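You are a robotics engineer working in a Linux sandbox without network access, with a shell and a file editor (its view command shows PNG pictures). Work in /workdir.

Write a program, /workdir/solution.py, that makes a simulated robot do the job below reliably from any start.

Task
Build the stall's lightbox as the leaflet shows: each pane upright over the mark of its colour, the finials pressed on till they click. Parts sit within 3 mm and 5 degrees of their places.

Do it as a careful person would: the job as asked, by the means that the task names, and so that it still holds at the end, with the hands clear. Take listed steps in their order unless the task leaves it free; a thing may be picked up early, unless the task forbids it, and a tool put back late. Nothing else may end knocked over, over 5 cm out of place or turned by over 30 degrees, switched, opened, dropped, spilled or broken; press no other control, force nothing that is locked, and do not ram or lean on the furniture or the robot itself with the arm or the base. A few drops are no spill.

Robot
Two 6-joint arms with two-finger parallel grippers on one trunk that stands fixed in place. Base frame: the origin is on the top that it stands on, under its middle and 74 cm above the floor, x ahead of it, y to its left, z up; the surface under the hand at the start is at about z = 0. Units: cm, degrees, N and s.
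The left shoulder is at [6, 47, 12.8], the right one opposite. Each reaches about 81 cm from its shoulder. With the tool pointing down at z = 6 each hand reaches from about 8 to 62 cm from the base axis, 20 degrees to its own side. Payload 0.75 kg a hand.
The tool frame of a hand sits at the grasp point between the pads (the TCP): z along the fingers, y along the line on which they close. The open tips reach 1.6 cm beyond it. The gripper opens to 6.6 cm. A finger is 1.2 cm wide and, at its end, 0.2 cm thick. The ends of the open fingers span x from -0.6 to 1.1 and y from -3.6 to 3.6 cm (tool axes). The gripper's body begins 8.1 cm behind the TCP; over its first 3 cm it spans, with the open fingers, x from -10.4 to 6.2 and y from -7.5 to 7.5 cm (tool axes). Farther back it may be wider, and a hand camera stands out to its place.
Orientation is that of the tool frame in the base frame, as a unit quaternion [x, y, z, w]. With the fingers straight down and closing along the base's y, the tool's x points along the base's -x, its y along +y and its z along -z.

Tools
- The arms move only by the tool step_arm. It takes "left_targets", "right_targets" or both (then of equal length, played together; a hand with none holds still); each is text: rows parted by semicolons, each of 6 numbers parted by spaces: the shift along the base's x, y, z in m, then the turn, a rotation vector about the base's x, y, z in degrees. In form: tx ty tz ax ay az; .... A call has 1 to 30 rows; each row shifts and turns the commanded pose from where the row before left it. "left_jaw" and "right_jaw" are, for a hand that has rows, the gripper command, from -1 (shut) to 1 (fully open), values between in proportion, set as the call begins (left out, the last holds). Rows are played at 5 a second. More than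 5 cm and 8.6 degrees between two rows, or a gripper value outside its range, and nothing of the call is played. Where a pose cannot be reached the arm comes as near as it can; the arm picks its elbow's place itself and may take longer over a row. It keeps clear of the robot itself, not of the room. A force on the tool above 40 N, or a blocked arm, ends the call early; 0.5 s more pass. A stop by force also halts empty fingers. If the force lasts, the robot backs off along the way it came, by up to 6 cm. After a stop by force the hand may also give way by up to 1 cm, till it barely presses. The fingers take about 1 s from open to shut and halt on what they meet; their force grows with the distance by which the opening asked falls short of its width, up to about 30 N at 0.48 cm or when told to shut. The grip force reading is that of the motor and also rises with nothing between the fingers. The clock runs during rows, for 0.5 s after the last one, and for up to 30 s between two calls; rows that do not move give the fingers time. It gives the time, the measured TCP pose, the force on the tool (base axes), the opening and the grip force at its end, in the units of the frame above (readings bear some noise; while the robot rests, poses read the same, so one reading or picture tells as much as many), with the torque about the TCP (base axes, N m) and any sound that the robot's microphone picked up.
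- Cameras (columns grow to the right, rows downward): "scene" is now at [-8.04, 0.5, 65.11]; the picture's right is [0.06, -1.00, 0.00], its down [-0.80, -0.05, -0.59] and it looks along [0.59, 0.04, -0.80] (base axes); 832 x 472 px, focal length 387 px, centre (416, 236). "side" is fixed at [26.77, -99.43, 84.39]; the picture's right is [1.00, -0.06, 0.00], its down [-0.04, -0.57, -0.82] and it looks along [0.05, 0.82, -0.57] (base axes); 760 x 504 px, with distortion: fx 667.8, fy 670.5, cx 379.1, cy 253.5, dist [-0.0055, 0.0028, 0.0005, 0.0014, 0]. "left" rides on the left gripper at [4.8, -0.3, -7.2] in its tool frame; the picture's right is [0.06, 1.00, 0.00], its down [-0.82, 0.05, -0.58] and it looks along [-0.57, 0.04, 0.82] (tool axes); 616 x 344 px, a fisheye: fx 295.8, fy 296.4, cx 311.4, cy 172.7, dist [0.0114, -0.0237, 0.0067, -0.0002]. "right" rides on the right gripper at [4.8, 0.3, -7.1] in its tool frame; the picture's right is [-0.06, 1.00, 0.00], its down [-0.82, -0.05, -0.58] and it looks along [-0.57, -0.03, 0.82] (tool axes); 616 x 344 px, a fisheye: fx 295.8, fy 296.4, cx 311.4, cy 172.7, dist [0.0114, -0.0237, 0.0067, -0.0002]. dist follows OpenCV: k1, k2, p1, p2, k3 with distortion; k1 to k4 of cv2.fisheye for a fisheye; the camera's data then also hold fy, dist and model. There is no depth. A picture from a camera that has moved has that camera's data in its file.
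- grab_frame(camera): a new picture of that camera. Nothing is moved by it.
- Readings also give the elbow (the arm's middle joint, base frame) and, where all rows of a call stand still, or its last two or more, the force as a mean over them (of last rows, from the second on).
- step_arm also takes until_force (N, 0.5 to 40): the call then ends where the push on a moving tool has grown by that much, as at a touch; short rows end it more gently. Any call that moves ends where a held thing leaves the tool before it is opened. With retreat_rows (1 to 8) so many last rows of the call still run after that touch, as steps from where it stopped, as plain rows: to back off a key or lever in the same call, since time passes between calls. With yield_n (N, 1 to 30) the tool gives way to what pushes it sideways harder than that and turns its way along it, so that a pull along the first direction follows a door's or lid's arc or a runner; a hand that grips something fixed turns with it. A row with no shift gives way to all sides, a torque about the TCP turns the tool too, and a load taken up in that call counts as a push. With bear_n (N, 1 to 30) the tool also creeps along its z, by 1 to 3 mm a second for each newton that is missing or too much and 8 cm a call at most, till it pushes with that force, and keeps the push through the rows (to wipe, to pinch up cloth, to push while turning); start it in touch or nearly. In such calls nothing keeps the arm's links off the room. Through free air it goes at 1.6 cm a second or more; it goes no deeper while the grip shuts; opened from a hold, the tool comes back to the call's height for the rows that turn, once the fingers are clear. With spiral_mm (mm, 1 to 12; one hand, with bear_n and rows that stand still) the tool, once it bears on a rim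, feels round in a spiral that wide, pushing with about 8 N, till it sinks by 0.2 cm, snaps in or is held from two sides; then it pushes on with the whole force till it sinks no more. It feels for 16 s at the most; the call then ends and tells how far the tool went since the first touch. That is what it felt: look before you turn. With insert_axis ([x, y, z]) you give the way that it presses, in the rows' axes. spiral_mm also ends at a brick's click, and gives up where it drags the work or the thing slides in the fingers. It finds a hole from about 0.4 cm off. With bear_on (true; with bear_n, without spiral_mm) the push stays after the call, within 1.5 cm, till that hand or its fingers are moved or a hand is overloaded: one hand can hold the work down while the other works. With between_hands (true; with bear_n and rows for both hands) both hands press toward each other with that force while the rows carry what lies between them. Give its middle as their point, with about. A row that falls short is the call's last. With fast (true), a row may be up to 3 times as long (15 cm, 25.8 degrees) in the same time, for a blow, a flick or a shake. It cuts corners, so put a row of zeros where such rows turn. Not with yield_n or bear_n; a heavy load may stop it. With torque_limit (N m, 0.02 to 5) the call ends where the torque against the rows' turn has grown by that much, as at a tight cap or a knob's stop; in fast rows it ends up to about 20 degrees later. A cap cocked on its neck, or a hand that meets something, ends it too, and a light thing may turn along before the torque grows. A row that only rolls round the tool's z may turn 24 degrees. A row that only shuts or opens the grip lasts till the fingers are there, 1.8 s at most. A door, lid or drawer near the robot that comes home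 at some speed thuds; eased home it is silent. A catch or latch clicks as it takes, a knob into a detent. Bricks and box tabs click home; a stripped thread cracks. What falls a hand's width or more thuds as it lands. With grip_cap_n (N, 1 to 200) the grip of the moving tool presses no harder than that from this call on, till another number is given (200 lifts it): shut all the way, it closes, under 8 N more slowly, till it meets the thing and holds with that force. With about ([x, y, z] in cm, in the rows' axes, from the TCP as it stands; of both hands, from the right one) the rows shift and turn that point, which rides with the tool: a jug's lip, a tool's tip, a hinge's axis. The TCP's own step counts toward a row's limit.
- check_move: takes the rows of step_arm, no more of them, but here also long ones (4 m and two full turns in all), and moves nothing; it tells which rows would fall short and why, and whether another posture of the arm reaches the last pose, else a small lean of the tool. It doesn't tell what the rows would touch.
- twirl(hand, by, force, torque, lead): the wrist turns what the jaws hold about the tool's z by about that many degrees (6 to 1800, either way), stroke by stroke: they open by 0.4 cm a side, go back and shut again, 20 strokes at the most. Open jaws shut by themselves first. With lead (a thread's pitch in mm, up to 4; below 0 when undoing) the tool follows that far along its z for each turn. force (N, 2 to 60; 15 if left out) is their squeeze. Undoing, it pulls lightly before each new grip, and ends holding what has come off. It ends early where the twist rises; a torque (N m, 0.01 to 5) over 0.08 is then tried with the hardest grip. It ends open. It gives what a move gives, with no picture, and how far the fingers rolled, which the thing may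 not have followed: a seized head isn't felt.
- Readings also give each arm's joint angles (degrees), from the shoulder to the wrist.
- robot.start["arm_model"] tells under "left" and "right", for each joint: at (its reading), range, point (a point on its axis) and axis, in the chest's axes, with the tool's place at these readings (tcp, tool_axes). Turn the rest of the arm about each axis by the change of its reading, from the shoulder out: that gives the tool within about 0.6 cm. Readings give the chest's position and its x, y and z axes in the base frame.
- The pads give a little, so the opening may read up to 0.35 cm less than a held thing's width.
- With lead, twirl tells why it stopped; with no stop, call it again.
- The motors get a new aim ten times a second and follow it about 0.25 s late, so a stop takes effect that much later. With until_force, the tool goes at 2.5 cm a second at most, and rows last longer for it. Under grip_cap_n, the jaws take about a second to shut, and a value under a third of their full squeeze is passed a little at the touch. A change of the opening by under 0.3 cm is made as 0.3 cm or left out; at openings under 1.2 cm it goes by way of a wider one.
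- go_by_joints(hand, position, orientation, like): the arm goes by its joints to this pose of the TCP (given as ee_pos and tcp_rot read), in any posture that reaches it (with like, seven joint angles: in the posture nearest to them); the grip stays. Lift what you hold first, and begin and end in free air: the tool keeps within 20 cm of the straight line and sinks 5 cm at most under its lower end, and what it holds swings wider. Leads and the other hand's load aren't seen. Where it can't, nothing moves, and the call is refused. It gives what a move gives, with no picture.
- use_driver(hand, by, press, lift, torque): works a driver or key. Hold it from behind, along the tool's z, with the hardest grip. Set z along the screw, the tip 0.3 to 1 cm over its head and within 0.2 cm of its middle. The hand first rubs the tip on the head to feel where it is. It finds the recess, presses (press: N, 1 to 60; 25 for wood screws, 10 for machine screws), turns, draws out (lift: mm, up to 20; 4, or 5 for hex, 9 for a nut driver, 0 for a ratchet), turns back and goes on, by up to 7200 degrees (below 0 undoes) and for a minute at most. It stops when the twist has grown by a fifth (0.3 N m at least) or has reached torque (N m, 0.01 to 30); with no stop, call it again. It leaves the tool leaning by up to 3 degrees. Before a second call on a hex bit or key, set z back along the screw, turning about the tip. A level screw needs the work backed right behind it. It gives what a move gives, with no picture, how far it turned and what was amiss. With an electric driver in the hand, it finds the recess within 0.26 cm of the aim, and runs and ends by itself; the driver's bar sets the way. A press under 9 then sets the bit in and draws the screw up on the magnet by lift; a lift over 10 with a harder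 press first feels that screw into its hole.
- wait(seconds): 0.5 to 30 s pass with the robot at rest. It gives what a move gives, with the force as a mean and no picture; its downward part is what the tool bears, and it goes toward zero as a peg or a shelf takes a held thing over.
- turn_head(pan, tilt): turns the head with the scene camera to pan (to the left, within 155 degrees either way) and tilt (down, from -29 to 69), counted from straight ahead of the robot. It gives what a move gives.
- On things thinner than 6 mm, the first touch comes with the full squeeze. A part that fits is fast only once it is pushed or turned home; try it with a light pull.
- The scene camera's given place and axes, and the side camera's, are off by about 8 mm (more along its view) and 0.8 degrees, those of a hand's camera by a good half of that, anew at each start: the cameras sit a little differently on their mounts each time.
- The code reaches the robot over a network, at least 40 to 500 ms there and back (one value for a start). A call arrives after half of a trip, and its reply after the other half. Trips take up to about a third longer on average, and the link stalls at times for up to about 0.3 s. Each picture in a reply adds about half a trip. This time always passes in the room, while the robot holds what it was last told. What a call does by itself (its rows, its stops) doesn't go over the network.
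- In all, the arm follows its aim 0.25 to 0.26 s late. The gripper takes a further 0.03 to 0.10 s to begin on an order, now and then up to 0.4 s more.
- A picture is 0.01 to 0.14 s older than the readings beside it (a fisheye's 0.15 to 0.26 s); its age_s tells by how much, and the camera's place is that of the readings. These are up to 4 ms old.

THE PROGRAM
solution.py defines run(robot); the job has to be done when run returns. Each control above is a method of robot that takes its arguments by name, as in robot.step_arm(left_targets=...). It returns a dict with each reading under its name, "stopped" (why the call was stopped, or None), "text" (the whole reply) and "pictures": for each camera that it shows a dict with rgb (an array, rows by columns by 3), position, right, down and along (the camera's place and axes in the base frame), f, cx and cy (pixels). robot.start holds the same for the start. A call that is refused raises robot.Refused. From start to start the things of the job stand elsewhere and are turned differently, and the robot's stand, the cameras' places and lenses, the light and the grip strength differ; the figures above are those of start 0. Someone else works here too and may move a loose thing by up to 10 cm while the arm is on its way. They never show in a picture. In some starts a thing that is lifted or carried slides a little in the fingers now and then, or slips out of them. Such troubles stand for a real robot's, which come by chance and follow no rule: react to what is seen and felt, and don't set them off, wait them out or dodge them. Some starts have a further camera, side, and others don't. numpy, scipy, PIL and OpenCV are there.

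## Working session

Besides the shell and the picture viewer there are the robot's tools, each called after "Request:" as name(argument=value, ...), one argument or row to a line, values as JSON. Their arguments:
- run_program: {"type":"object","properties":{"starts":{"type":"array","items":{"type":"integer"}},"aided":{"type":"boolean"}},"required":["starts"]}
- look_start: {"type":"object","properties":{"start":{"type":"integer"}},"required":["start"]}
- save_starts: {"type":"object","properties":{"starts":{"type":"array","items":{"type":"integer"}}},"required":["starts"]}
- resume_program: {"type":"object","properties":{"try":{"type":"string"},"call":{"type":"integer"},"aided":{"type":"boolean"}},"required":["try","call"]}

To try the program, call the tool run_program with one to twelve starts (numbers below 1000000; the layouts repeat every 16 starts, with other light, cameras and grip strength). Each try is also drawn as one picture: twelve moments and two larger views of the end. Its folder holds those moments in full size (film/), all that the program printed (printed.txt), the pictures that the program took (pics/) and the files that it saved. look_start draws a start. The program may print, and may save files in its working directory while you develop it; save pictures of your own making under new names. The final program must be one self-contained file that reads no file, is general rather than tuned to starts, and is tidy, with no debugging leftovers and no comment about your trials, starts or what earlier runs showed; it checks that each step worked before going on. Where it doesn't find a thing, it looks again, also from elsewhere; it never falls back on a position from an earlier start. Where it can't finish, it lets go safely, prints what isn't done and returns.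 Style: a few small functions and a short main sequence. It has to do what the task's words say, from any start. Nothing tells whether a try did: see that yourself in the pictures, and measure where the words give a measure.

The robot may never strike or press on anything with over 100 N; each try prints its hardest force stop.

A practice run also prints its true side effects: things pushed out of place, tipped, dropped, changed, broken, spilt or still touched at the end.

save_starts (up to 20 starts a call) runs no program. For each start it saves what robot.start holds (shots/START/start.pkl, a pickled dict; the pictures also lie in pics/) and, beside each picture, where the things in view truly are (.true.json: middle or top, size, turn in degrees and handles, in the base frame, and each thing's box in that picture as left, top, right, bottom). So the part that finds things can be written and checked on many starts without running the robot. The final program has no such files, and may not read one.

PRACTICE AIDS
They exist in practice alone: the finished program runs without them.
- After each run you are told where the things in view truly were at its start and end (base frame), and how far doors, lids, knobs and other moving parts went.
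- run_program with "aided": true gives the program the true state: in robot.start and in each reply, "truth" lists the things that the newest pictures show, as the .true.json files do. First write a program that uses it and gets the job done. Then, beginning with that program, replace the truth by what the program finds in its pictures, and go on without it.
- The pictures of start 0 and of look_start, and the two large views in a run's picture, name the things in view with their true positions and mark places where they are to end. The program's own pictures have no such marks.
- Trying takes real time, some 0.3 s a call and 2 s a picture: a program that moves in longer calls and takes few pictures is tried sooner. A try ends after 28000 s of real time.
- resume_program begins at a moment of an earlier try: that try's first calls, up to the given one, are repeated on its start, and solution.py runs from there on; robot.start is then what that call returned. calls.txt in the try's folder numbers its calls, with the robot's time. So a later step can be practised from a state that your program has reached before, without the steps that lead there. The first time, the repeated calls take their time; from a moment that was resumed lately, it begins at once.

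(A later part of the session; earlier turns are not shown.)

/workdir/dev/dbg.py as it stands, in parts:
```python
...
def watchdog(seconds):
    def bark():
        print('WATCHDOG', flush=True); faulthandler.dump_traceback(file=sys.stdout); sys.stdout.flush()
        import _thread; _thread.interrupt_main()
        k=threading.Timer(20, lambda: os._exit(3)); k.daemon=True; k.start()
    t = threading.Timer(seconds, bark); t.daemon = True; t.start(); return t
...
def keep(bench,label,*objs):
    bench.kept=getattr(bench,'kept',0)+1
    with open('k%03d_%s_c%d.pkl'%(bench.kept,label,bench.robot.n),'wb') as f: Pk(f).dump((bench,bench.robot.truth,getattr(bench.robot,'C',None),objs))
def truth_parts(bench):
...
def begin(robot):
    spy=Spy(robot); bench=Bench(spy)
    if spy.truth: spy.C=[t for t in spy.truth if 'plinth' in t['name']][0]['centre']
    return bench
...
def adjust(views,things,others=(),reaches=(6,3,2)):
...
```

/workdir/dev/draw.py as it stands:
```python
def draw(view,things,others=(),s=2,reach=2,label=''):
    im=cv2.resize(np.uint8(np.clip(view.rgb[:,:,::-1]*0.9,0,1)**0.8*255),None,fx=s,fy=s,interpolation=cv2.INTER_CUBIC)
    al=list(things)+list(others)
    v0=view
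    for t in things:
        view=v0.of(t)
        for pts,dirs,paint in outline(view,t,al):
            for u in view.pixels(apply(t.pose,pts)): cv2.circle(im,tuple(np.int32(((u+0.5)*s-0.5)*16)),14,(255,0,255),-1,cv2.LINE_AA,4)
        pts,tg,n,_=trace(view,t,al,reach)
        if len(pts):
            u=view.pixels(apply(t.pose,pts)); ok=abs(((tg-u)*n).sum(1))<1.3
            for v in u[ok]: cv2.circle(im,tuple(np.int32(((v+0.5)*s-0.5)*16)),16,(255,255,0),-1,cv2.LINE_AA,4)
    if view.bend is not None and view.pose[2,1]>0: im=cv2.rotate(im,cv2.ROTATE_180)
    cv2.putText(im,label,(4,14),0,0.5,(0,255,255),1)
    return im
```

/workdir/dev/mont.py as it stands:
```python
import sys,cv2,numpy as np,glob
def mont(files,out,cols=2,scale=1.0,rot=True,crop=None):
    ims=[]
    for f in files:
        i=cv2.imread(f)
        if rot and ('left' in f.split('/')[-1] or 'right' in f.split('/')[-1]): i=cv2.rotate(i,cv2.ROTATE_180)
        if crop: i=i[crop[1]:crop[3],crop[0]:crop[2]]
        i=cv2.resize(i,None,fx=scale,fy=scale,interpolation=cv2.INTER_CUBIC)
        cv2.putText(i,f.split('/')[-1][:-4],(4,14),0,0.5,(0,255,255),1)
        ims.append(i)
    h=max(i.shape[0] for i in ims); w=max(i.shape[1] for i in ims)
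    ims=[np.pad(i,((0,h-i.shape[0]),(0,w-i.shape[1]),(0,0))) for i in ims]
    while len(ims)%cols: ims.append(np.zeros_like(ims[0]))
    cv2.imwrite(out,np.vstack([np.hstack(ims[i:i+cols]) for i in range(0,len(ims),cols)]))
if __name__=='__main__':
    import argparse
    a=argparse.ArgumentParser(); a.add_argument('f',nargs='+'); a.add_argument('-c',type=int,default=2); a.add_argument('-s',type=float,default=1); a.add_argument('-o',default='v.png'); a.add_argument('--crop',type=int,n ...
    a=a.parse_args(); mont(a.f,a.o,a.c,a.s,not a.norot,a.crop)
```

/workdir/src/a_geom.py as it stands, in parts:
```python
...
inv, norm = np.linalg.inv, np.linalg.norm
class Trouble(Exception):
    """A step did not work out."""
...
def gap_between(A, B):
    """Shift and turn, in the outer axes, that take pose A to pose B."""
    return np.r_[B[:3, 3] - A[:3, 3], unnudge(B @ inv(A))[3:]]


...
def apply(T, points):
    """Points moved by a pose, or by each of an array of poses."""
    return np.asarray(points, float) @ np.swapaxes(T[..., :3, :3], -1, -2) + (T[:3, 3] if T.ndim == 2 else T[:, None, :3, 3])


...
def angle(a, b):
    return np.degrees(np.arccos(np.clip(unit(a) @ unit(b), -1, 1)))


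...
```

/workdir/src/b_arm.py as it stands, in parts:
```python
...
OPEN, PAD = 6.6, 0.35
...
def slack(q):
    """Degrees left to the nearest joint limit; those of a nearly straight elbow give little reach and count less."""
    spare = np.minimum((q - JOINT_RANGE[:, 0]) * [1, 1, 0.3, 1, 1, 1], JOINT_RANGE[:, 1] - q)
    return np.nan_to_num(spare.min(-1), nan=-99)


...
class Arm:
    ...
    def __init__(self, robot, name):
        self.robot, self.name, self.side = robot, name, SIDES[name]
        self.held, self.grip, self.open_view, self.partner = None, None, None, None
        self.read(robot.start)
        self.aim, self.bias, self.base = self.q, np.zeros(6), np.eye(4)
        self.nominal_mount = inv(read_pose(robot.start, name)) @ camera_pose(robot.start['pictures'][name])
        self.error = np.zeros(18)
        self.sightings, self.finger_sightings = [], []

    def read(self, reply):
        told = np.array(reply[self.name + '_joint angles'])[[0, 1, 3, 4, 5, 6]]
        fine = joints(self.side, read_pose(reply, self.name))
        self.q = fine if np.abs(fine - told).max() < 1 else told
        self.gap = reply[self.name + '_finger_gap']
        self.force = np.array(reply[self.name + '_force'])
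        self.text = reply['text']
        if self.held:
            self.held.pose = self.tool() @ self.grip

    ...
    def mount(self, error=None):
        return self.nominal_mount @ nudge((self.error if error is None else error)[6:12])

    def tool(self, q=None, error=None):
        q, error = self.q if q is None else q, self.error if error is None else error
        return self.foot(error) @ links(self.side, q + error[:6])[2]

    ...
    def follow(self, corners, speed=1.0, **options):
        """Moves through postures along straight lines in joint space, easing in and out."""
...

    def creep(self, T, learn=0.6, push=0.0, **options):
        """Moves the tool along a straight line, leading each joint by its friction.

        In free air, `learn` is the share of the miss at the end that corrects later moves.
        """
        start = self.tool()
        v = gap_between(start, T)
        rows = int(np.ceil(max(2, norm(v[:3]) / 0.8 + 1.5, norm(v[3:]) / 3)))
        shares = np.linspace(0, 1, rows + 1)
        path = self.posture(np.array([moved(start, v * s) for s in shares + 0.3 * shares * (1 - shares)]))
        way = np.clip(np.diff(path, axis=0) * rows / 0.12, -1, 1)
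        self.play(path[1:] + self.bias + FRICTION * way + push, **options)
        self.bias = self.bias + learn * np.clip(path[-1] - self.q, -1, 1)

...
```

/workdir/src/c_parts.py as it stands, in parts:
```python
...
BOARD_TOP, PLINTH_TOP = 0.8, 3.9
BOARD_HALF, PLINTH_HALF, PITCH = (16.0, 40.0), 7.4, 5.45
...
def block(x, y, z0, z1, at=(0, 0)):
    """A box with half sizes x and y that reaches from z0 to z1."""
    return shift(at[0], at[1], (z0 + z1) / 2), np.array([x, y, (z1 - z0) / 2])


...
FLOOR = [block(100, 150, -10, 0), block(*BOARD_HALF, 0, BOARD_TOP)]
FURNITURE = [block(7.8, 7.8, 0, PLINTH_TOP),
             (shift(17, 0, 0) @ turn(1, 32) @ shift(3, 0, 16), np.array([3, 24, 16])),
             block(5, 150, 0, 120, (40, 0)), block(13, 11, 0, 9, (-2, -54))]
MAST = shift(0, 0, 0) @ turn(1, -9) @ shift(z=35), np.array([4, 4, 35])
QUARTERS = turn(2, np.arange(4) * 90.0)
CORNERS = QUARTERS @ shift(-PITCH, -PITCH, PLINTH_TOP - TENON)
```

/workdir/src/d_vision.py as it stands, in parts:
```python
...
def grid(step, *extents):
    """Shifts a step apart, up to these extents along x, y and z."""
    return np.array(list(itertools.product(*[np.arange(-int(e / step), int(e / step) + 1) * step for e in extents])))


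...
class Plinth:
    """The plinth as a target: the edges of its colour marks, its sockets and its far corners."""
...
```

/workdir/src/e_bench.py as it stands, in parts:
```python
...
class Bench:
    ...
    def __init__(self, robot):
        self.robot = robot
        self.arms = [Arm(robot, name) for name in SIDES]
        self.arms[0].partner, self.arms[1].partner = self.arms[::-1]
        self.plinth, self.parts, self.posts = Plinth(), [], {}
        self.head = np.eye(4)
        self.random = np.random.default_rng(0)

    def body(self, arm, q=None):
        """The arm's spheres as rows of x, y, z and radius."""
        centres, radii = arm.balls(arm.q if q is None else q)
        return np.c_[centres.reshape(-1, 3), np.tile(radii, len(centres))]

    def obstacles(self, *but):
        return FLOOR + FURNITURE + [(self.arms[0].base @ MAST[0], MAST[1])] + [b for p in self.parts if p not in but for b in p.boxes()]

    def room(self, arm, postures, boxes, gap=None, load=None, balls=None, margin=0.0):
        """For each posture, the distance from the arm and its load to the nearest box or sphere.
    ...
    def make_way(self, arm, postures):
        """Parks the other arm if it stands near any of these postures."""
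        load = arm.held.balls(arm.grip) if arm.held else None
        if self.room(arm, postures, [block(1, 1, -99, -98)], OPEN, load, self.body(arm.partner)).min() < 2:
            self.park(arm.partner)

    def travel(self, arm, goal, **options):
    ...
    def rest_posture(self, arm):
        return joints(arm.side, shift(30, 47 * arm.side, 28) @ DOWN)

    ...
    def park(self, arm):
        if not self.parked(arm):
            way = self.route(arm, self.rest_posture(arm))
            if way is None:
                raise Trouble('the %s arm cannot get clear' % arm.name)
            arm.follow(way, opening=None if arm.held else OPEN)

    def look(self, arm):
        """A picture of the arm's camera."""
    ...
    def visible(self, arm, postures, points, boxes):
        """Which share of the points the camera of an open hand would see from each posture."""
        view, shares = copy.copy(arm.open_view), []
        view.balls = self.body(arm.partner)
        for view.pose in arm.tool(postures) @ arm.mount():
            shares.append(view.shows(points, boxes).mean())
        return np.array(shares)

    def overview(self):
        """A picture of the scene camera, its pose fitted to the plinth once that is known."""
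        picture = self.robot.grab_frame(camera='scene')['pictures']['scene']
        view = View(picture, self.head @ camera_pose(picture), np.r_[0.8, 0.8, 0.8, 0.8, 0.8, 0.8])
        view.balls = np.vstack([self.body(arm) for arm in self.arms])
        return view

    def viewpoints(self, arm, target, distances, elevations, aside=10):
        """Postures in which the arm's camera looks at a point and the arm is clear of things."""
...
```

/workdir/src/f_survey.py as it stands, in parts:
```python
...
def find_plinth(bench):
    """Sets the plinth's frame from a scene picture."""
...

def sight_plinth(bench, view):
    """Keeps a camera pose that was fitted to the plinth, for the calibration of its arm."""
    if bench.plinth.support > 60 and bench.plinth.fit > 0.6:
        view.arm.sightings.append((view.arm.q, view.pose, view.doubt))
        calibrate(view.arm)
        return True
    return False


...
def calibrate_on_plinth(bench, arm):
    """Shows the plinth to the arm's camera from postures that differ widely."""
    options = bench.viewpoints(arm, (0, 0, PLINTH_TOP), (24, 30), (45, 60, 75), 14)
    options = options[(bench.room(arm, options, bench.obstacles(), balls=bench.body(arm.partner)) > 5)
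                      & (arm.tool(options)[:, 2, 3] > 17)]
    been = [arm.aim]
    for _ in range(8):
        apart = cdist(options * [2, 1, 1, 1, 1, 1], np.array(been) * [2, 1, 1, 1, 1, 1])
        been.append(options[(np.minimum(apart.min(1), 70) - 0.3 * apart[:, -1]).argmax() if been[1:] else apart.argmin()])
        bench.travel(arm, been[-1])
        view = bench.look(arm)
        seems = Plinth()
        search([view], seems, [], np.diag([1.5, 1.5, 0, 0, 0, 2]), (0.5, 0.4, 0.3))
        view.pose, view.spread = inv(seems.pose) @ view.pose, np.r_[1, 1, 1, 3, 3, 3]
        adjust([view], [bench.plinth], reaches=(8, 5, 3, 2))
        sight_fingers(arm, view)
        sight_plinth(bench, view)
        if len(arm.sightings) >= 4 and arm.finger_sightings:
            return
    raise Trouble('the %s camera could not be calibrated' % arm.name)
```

View /workdir/v.png

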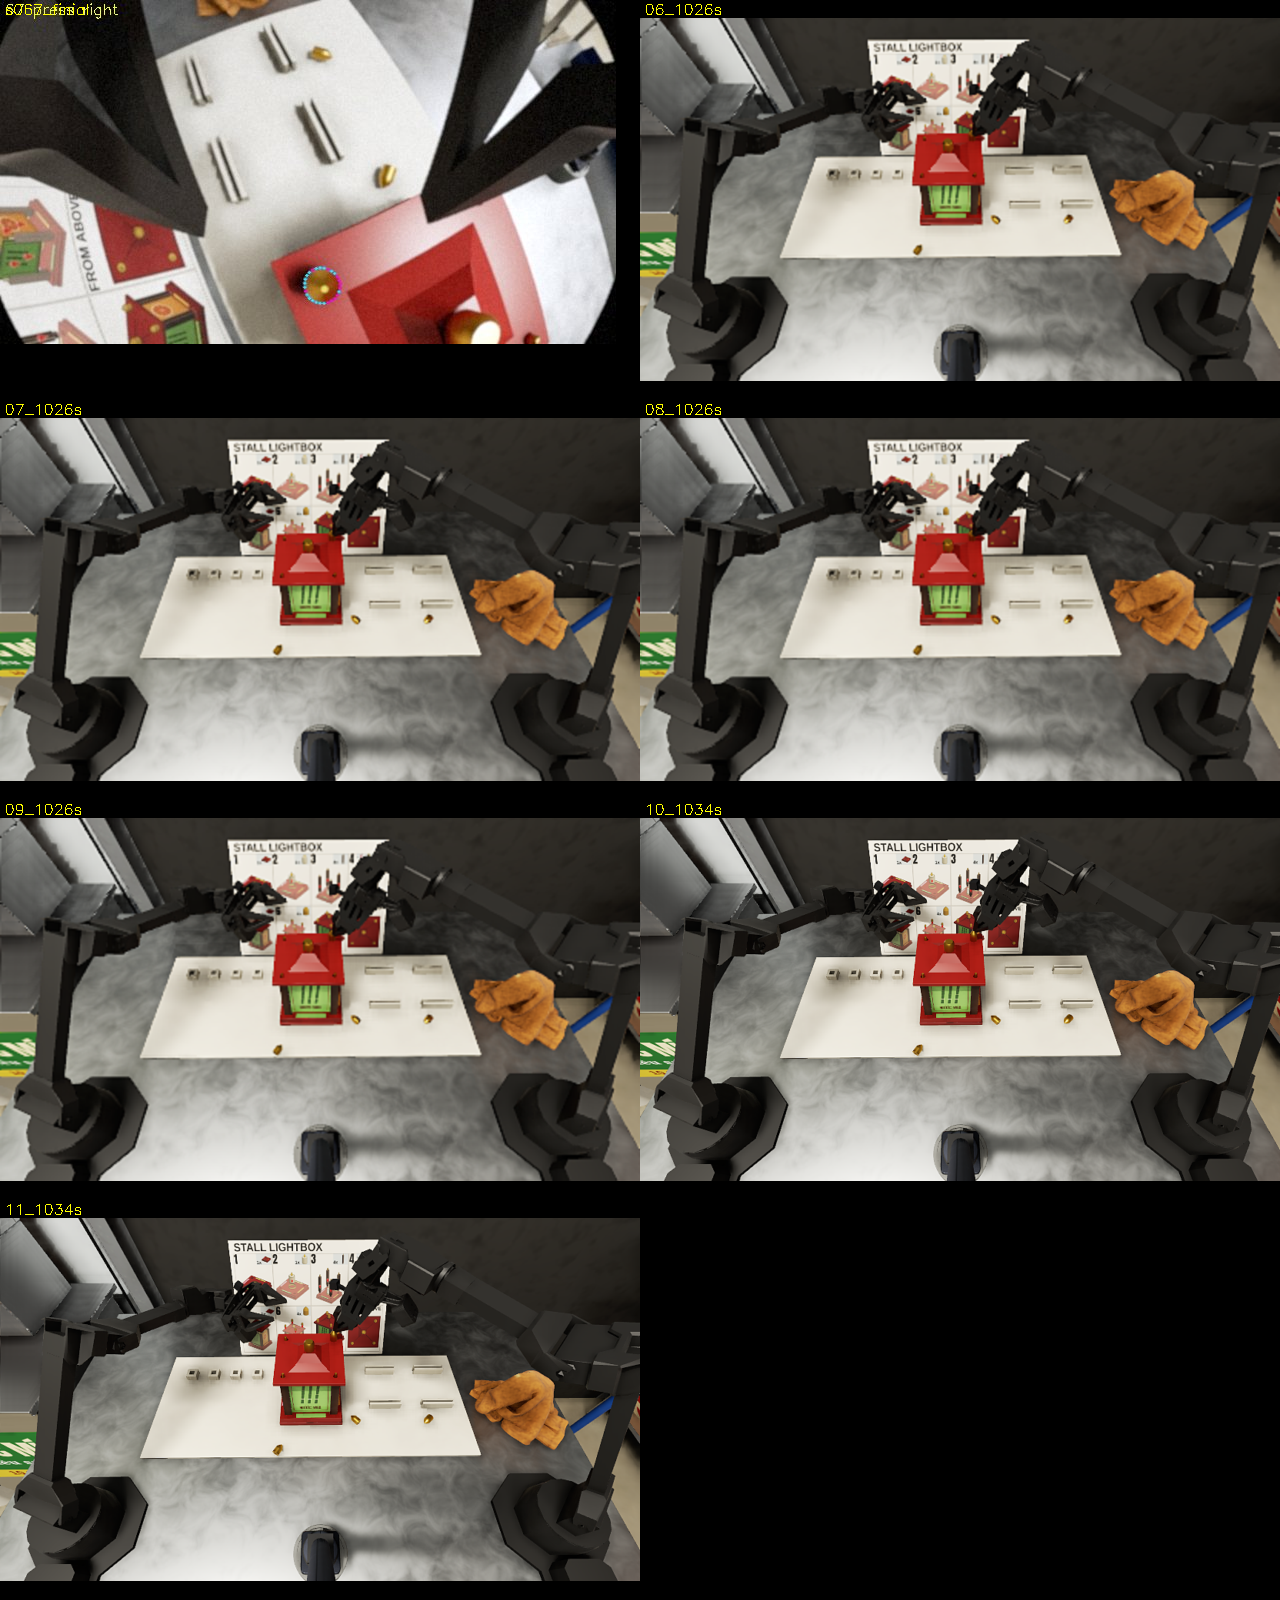

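```bash
cd /workdir; python3 - <<'EOF'
p='src/b_arm.py'; s=open(p).read()
s=s.replace("        self.held, self.grip, self.open_view, self.partner = None, None, None, None\n","        self.held, self.grip, self.open_view, self.partner, self.clicks = None, None, None, None, 0\n")
s=s.replace("        self.text = reply['text']\n","        self.clicks += any(sound in reply['text'].partition('heard')[2] for sound in ('snap', 'click'))\n")
s=s.replace("def creep(self, T, learn=0.6, push=0.0, **options):","def creep(self, T, learn=0.6, **options):").replace("FRICTION * way + push,","FRICTION * way,")
open(p,'w').write(s)

p='src/c_parts.py'; s=open(p).read()
s=s.replace("QUARTERS = turn","""HOLDERS = {'post': block(1.25, 1.25, 0, 1.9), 'pane': block(0.9, 3.9, 0, 1.9)}
# Room that is kept free as long as it is not known where the parts stand.
UNKNOWN = block(BOARD_HALF[0], BOARD_HALF[1], 0, 17.2)
QUARTERS = turn""")
open(p,'w').write(s)

p='src/e_bench.py'; s=open(p).read()
s=s.replace("self.plinth, self.parts, self.posts = Plinth(), [], {}","self.plinth, self.parts, self.posts, self.fixtures = Plinth(), [], {}, [UNKNOWN]")
s=s.replace("        return FLOOR + FURNITURE + [(self.arms[0].base @ MAST[0], MAST[1])] + [b for p in self.parts if p not in but for b in p.boxes()]",
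"        parts = [box for part in self.parts if part not in but for box in part.boxes()]\n        return FLOOR + FURNITURE + [(self.arms[0].base @ MAST[0], MAST[1])] + self.fixtures + parts")
s+='''
    def look_at(self, points, direction, distances=(20, 26, 32)):
        """A picture of these points from about this direction, by the free hand that sees them best."""
        target, boxes = points.mean(0), [box for part in self.parts for box in part.boxes()]
        elevation, options = 90 - angle(direction, Z), []
        for arm in (arm for arm in self.arms if not arm.held):
            q = self.viewpoints(arm, target, distances, np.minimum(elevation + np.array([-12, 0, 12]), 85), 14)
            rays = (arm.tool(q) @ arm.mount())[:, :3, 3] - target
            cost = (norm(rays, axis=1) / 15 + angle(rays, direction) / 25 + 2 / slack(q) + np.abs(q - arm.aim).max(1) / 200
                    - 4 * self.visible(arm, q, points, boxes) + self.random.uniform(0, 0.3, len(q)))
            options += [(c, arm, posture) for c, posture in zip(cost, q)]
        for _, arm, posture in sorted(options, key=lambda option: option[0])[:6]:
            try:
                self.make_way(arm, posture[None])
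                self.travel(arm, posture, opening=OPEN)
            except Trouble:
                continue
            view = self.look(arm)
            adjust([view], [self.plinth], self.parts)
            return view
        raise Trouble('no camera gets a view of the spot')
'''
s=s.replace("""        view.balls = np.vstack([self.body(arm) for arm in self.arms])
        return view""","""        view.balls = np.vstack([self.body(arm) for arm in self.arms])
        return view""")
open(p,'w').write(s)

p='src/f_survey.py'; s=open(p).read()
s=s.replace('''    """Shows the plinth to the arm's camera from postures that differ widely."""
    options = bench.viewpoints(arm, (0, 0, PLINTH_TOP), (24, 30), (45, 60, 75), 14)
    options = options[(bench.room(arm, options, bench.obstacles(), balls=bench.body(arm.partner)) > 5)
                      & (arm.tool(options)[:, 2, 3] > 17)]
    been = [arm.aim]
''','''    """Shows the plinth to the arm's camera from postures that differ widely, and returns these views."""
    options = bench.viewpoints(arm, (0, 0, PLINTH_TOP), (26, 29, 32), (45, 55, 65, 75), 14)
    options = options[bench.room(arm, options, FLOOR, balls=bench.body(arm.partner)) > 5]
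    been, views = [arm.aim], []
''').replace('''        sight_plinth(bench, view)
        if len(arm.sightings) >= 4 and arm.finger_sightings:
            return
''','''        if sight_plinth(bench, view):
            views.append(view)
        if len(views) >= 4 and arm.finger_sightings:
            return views
''')
s+='''

def tour(bench):
    """Pictures from above of all the room in which parts may lie."""
    views = []
    for x, y in ((3, -27), (-12, -15), (3, 27), (-12, 15)):
        views.append(bench.look_at(grid(4, 8, 12, 0) + [x, y, 2], [-0.3, 0, 1], (27, 32)))
    for arm in bench.arms:
        if not arm.held:
            bench.park(arm)
    return views + [bench.overview()]
'''
open(p,'w').write(s)
EOF
cat > dev/e11.py <<'EOF'
def run(robot):
    watchdog(400)
    bench=begin(robot); L,R=bench.arms; views=[]
    print('start z',[round(a.tool()[2,3],1) for a in bench.arms])
    for a in bench.arms: a.follow([bench.rest_posture(a)])
    bench.robot.turn_head(pan=0,tilt=55)
    find_plinth(bench)
    for a in (L,R):
        views+=calibrate_on_plinth(bench,a); print(a.name,len(views),np.abs([gap_between(a.tool(q)@a.mount(),seen) for q,seen,_ in a.sightings]).max(0))
        if a is L: bench.park(a)
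    views+=tour(bench)
    bench.parts=truth_parts(bench); post=[p for p in bench.parts if p.kind=='post'][0]; bench.fixtures=[]
    for d in ([-1,0,0.7],[0,-1,0.7],[0,1,0.7]):
        try: views.append(bench.look_at(apply(post.pose,[[x,y,z] for x in (-1,1) for y in (-1,1) for z in (6,10,14)]),d,(16,20,24)))
        except Trouble as t: print(t)
    for v in views: v.rgb=np.float16(v.rgb); v.maps={}
    keep(bench,'tour',views,robot.start['truth'])
EOF
dev/mk.sh dev/draw.py dev/dbg.py dev/e11.py
```

```text
(no output)
```

Request:
run_program(
  starts=[1,2],
  aided=true,
)

```text
start 1: the program ran to its end; ended at 88 s after 39 calls; force stops 0; side effects: none; picture: runs/027_start1/film.png
truly, at the start (base frame, cm): green lightbox pane middle [46.5, -30.5, 7.1], turned -90.0 degrees; orange lightbox pane middle [35.0, -30.5, 7.1], turned -90.0 degrees; yellow lightbox pane middle [35.0, -17.0, 7.1], turned -90.0 degrees; pink lightbox pane middle [46.5, -17.0, 7.1], turned -90.0 degrees; grooved post middle [45.3, 35.0, 9.0], turned -180.0 degrees; grooved post middle [45.3, 29.0, 9.0], turned 90.0 degrees; grooved post middle [45.3, 23.0, 9.0], turned -180.0 degrees; grooved post middle [45.3, 17.0, 9.0], turned 90.0 degrees; battery candle middle [21.5, -4.8, 4.2], turned 174.0 degrees; lightbox roof middle [32.0, 42.3, 3.5], turned -176.0 degrees; brass finial middle [23.4, -17.3, 1.6], turned -8.0 degrees; brass finial middle [28.9, -11.9, 1.6], turned -13.0 degrees; brass finial middle [24.4, -22.2, 1.6], turned -72.0 degrees; brass finial middle [30.5, -29.9, 1.6], turned -19.0 degrees; lightbox plinth middle [36.8, 2.0, 2.8], turned -90.0 degrees; lightbox board middle [36.8, 2.0, 1.5], turned -90.0 degrees
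truly, at the end (base frame, cm): green lightbox pane middle [46.5, -30.5, 7.1], turned -90.0 degrees; orange lightbox pane middle [35.0, -30.5, 7.1], turned -90.0 degrees; yellow lightbox pane middle [35.0, -17.0, 7.1], turned -90.0 degrees; pink lightbox pane middle [46.5, -17.0, 7.1], turned -90.0 degrees; grooved post middle [45.3, 35.0, 9.0], turned -180.0 degrees; grooved post middle [45.3, 29.0, 9.0], turned 90.0 degrees; grooved post middle [45.3, 23.0, 9.0], turned -180.0 degrees; grooved post middle [45.3, 17.0, 9.0], turned 90.0 degrees; battery candle middle [21.5, -4.8, 4.2], turned 174.0 degrees; lightbox roof middle [32.0, 42.3, 3.5], turned -176.0 degrees; brass finial middle [23.4, -17.3, 1.6], turned -8.0 degrees; brass finial middle [28.9, -11.9, 1.6], turned -13.0 degrees; brass finial middle [24.4, -22.2, 1.6], turned -72.0 degrees; brass finial middle [30.5, -29.9, 1.6], turned -19.0 degrees; orange t-shirt middle [33.7, -50.8, 3.2], its own corners (two of the hem, then the upper outer ends) [[33.3, -42.9, 0.1], [34.1, -50.1, 0.1], [23.9, -55.7, 0.1], [41.4, -45.3, 0.1]], the middle of its top edge [31.4, -59.2, 0.5], 20% lying open; lightbox plinth middle [36.8, 2.0, 2.8], turned -90.0 degrees
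start z [np.float64(28.0), np.float64(28.3)]
left 4 [0.12 0.1  0.14 0.3  0.25 0.12]
right 8 [0.04 0.19 0.16 0.4  0.16 0.17]

start 2: the program ran to its end; ended at 84 s after 40 calls; force stops 0; side effects: none; picture: runs/027_start2/film.png
truly, at the start (base frame, cm): green lightbox pane middle [46.5, -35.5, 7.1], turned -90.0 degrees; orange lightbox pane middle [35.0, -35.5, 7.1], turned -90.0 degrees; yellow lightbox pane middle [35.0, -22.0, 7.1], turned -90.0 degrees; pink lightbox pane middle [46.5, -22.0, 7.1], turned -90.0 degrees; grooved post middle [45.3, 30.0, 9.0], turned 180.0 degrees; grooved post middle [45.3, 24.0, 9.0], turned 90.0 degrees; grooved post middle [45.3, 18.0, 9.0], turned 180.0 degrees; grooved post middle [45.3, 12.0, 9.0], turned 90.0 degrees; battery candle middle [21.0, -4.4, 4.2], turned -91.0 degrees; lightbox roof middle [31.7, 32.8, 3.5], turned 59.0 degrees; brass finial middle [24.9, 6.5, 1.6], turned 163.0 degrees; brass finial middle [41.7, -27.1, 1.6], turned 80.0 degrees; brass finial middle [29.0, -29.4, 1.6], turned -105.0 degrees; brass finial middle [24.5, -30.5, 1.6], turned 38.0 degrees; lightbox plinth middle [36.8, -3.0, 2.8], turned -90.0 degrees; lightbox board middle [36.8, -3.0, 1.5], turned -90.0 degrees
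truly, at the end (base frame, cm): green lightbox pane middle [46.5, -35.5, 7.1], turned -90.0 degrees; orange lightbox pane middle [35.0, -35.5, 7.1], turned -90.0 degrees; yellow lightbox pane middle [35.0, -22.0, 7.1], turned -90.0 degrees; pink lightbox pane middle [46.5, -22.0, 7.1], turned -90.0 degrees; grooved post middle [45.3, 30.0, 9.0], turned 180.0 degrees; grooved post middle [45.3, 24.0, 9.0], turned 90.0 degrees; grooved post middle [45.3, 18.0, 9.0], turned 180.0 degrees; grooved post middle [45.3, 12.0, 9.0], turned 90.0 degrees; battery candle middle [21.0, -4.4, 4.2], turned -91.0 degrees; lightbox roof middle [31.7, 32.8, 3.5], turned 59.0 degrees; brass finial middle [24.9, 6.5, 1.6], turned 163.0 degrees; brass finial middle [41.7, -27.1, 1.6], turned 80.0 degrees; brass finial middle [29.0, -29.4, 1.6], turned -105.0 degrees; brass finial middle [24.5, -30.5, 1.6], turned 38.0 degrees; orange t-shirt middle [33.7, -55.8, 3.2], its own corners (two of the hem, then the upper outer ends) [[33.3, -47.9, 0.1], [34.1, -55.1, 0.1], [23.9, -60.7, 0.1], [41.4, -50.3, 0.1]], the middle of its top edge [31.4, -64.2, 0.5], 20% lying open; lightbox plinth middle [36.8, -3.0, 2.8], turned -90.0 degrees
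start z [np.float64(22.6), np.float64(22.8)]
left 4 [0.12 0.1  0.08 0.11 0.22 0.1 ]
right 8 [0.14 0.07 0.05 0.28 0.19 0.15]
```

```bash
cd /workdir; python3 dev/mont.py runs/027_start2/pics/*.png -c 4 -s 0.72 --crop 0 0 700 400
```

```text
(no output)
```

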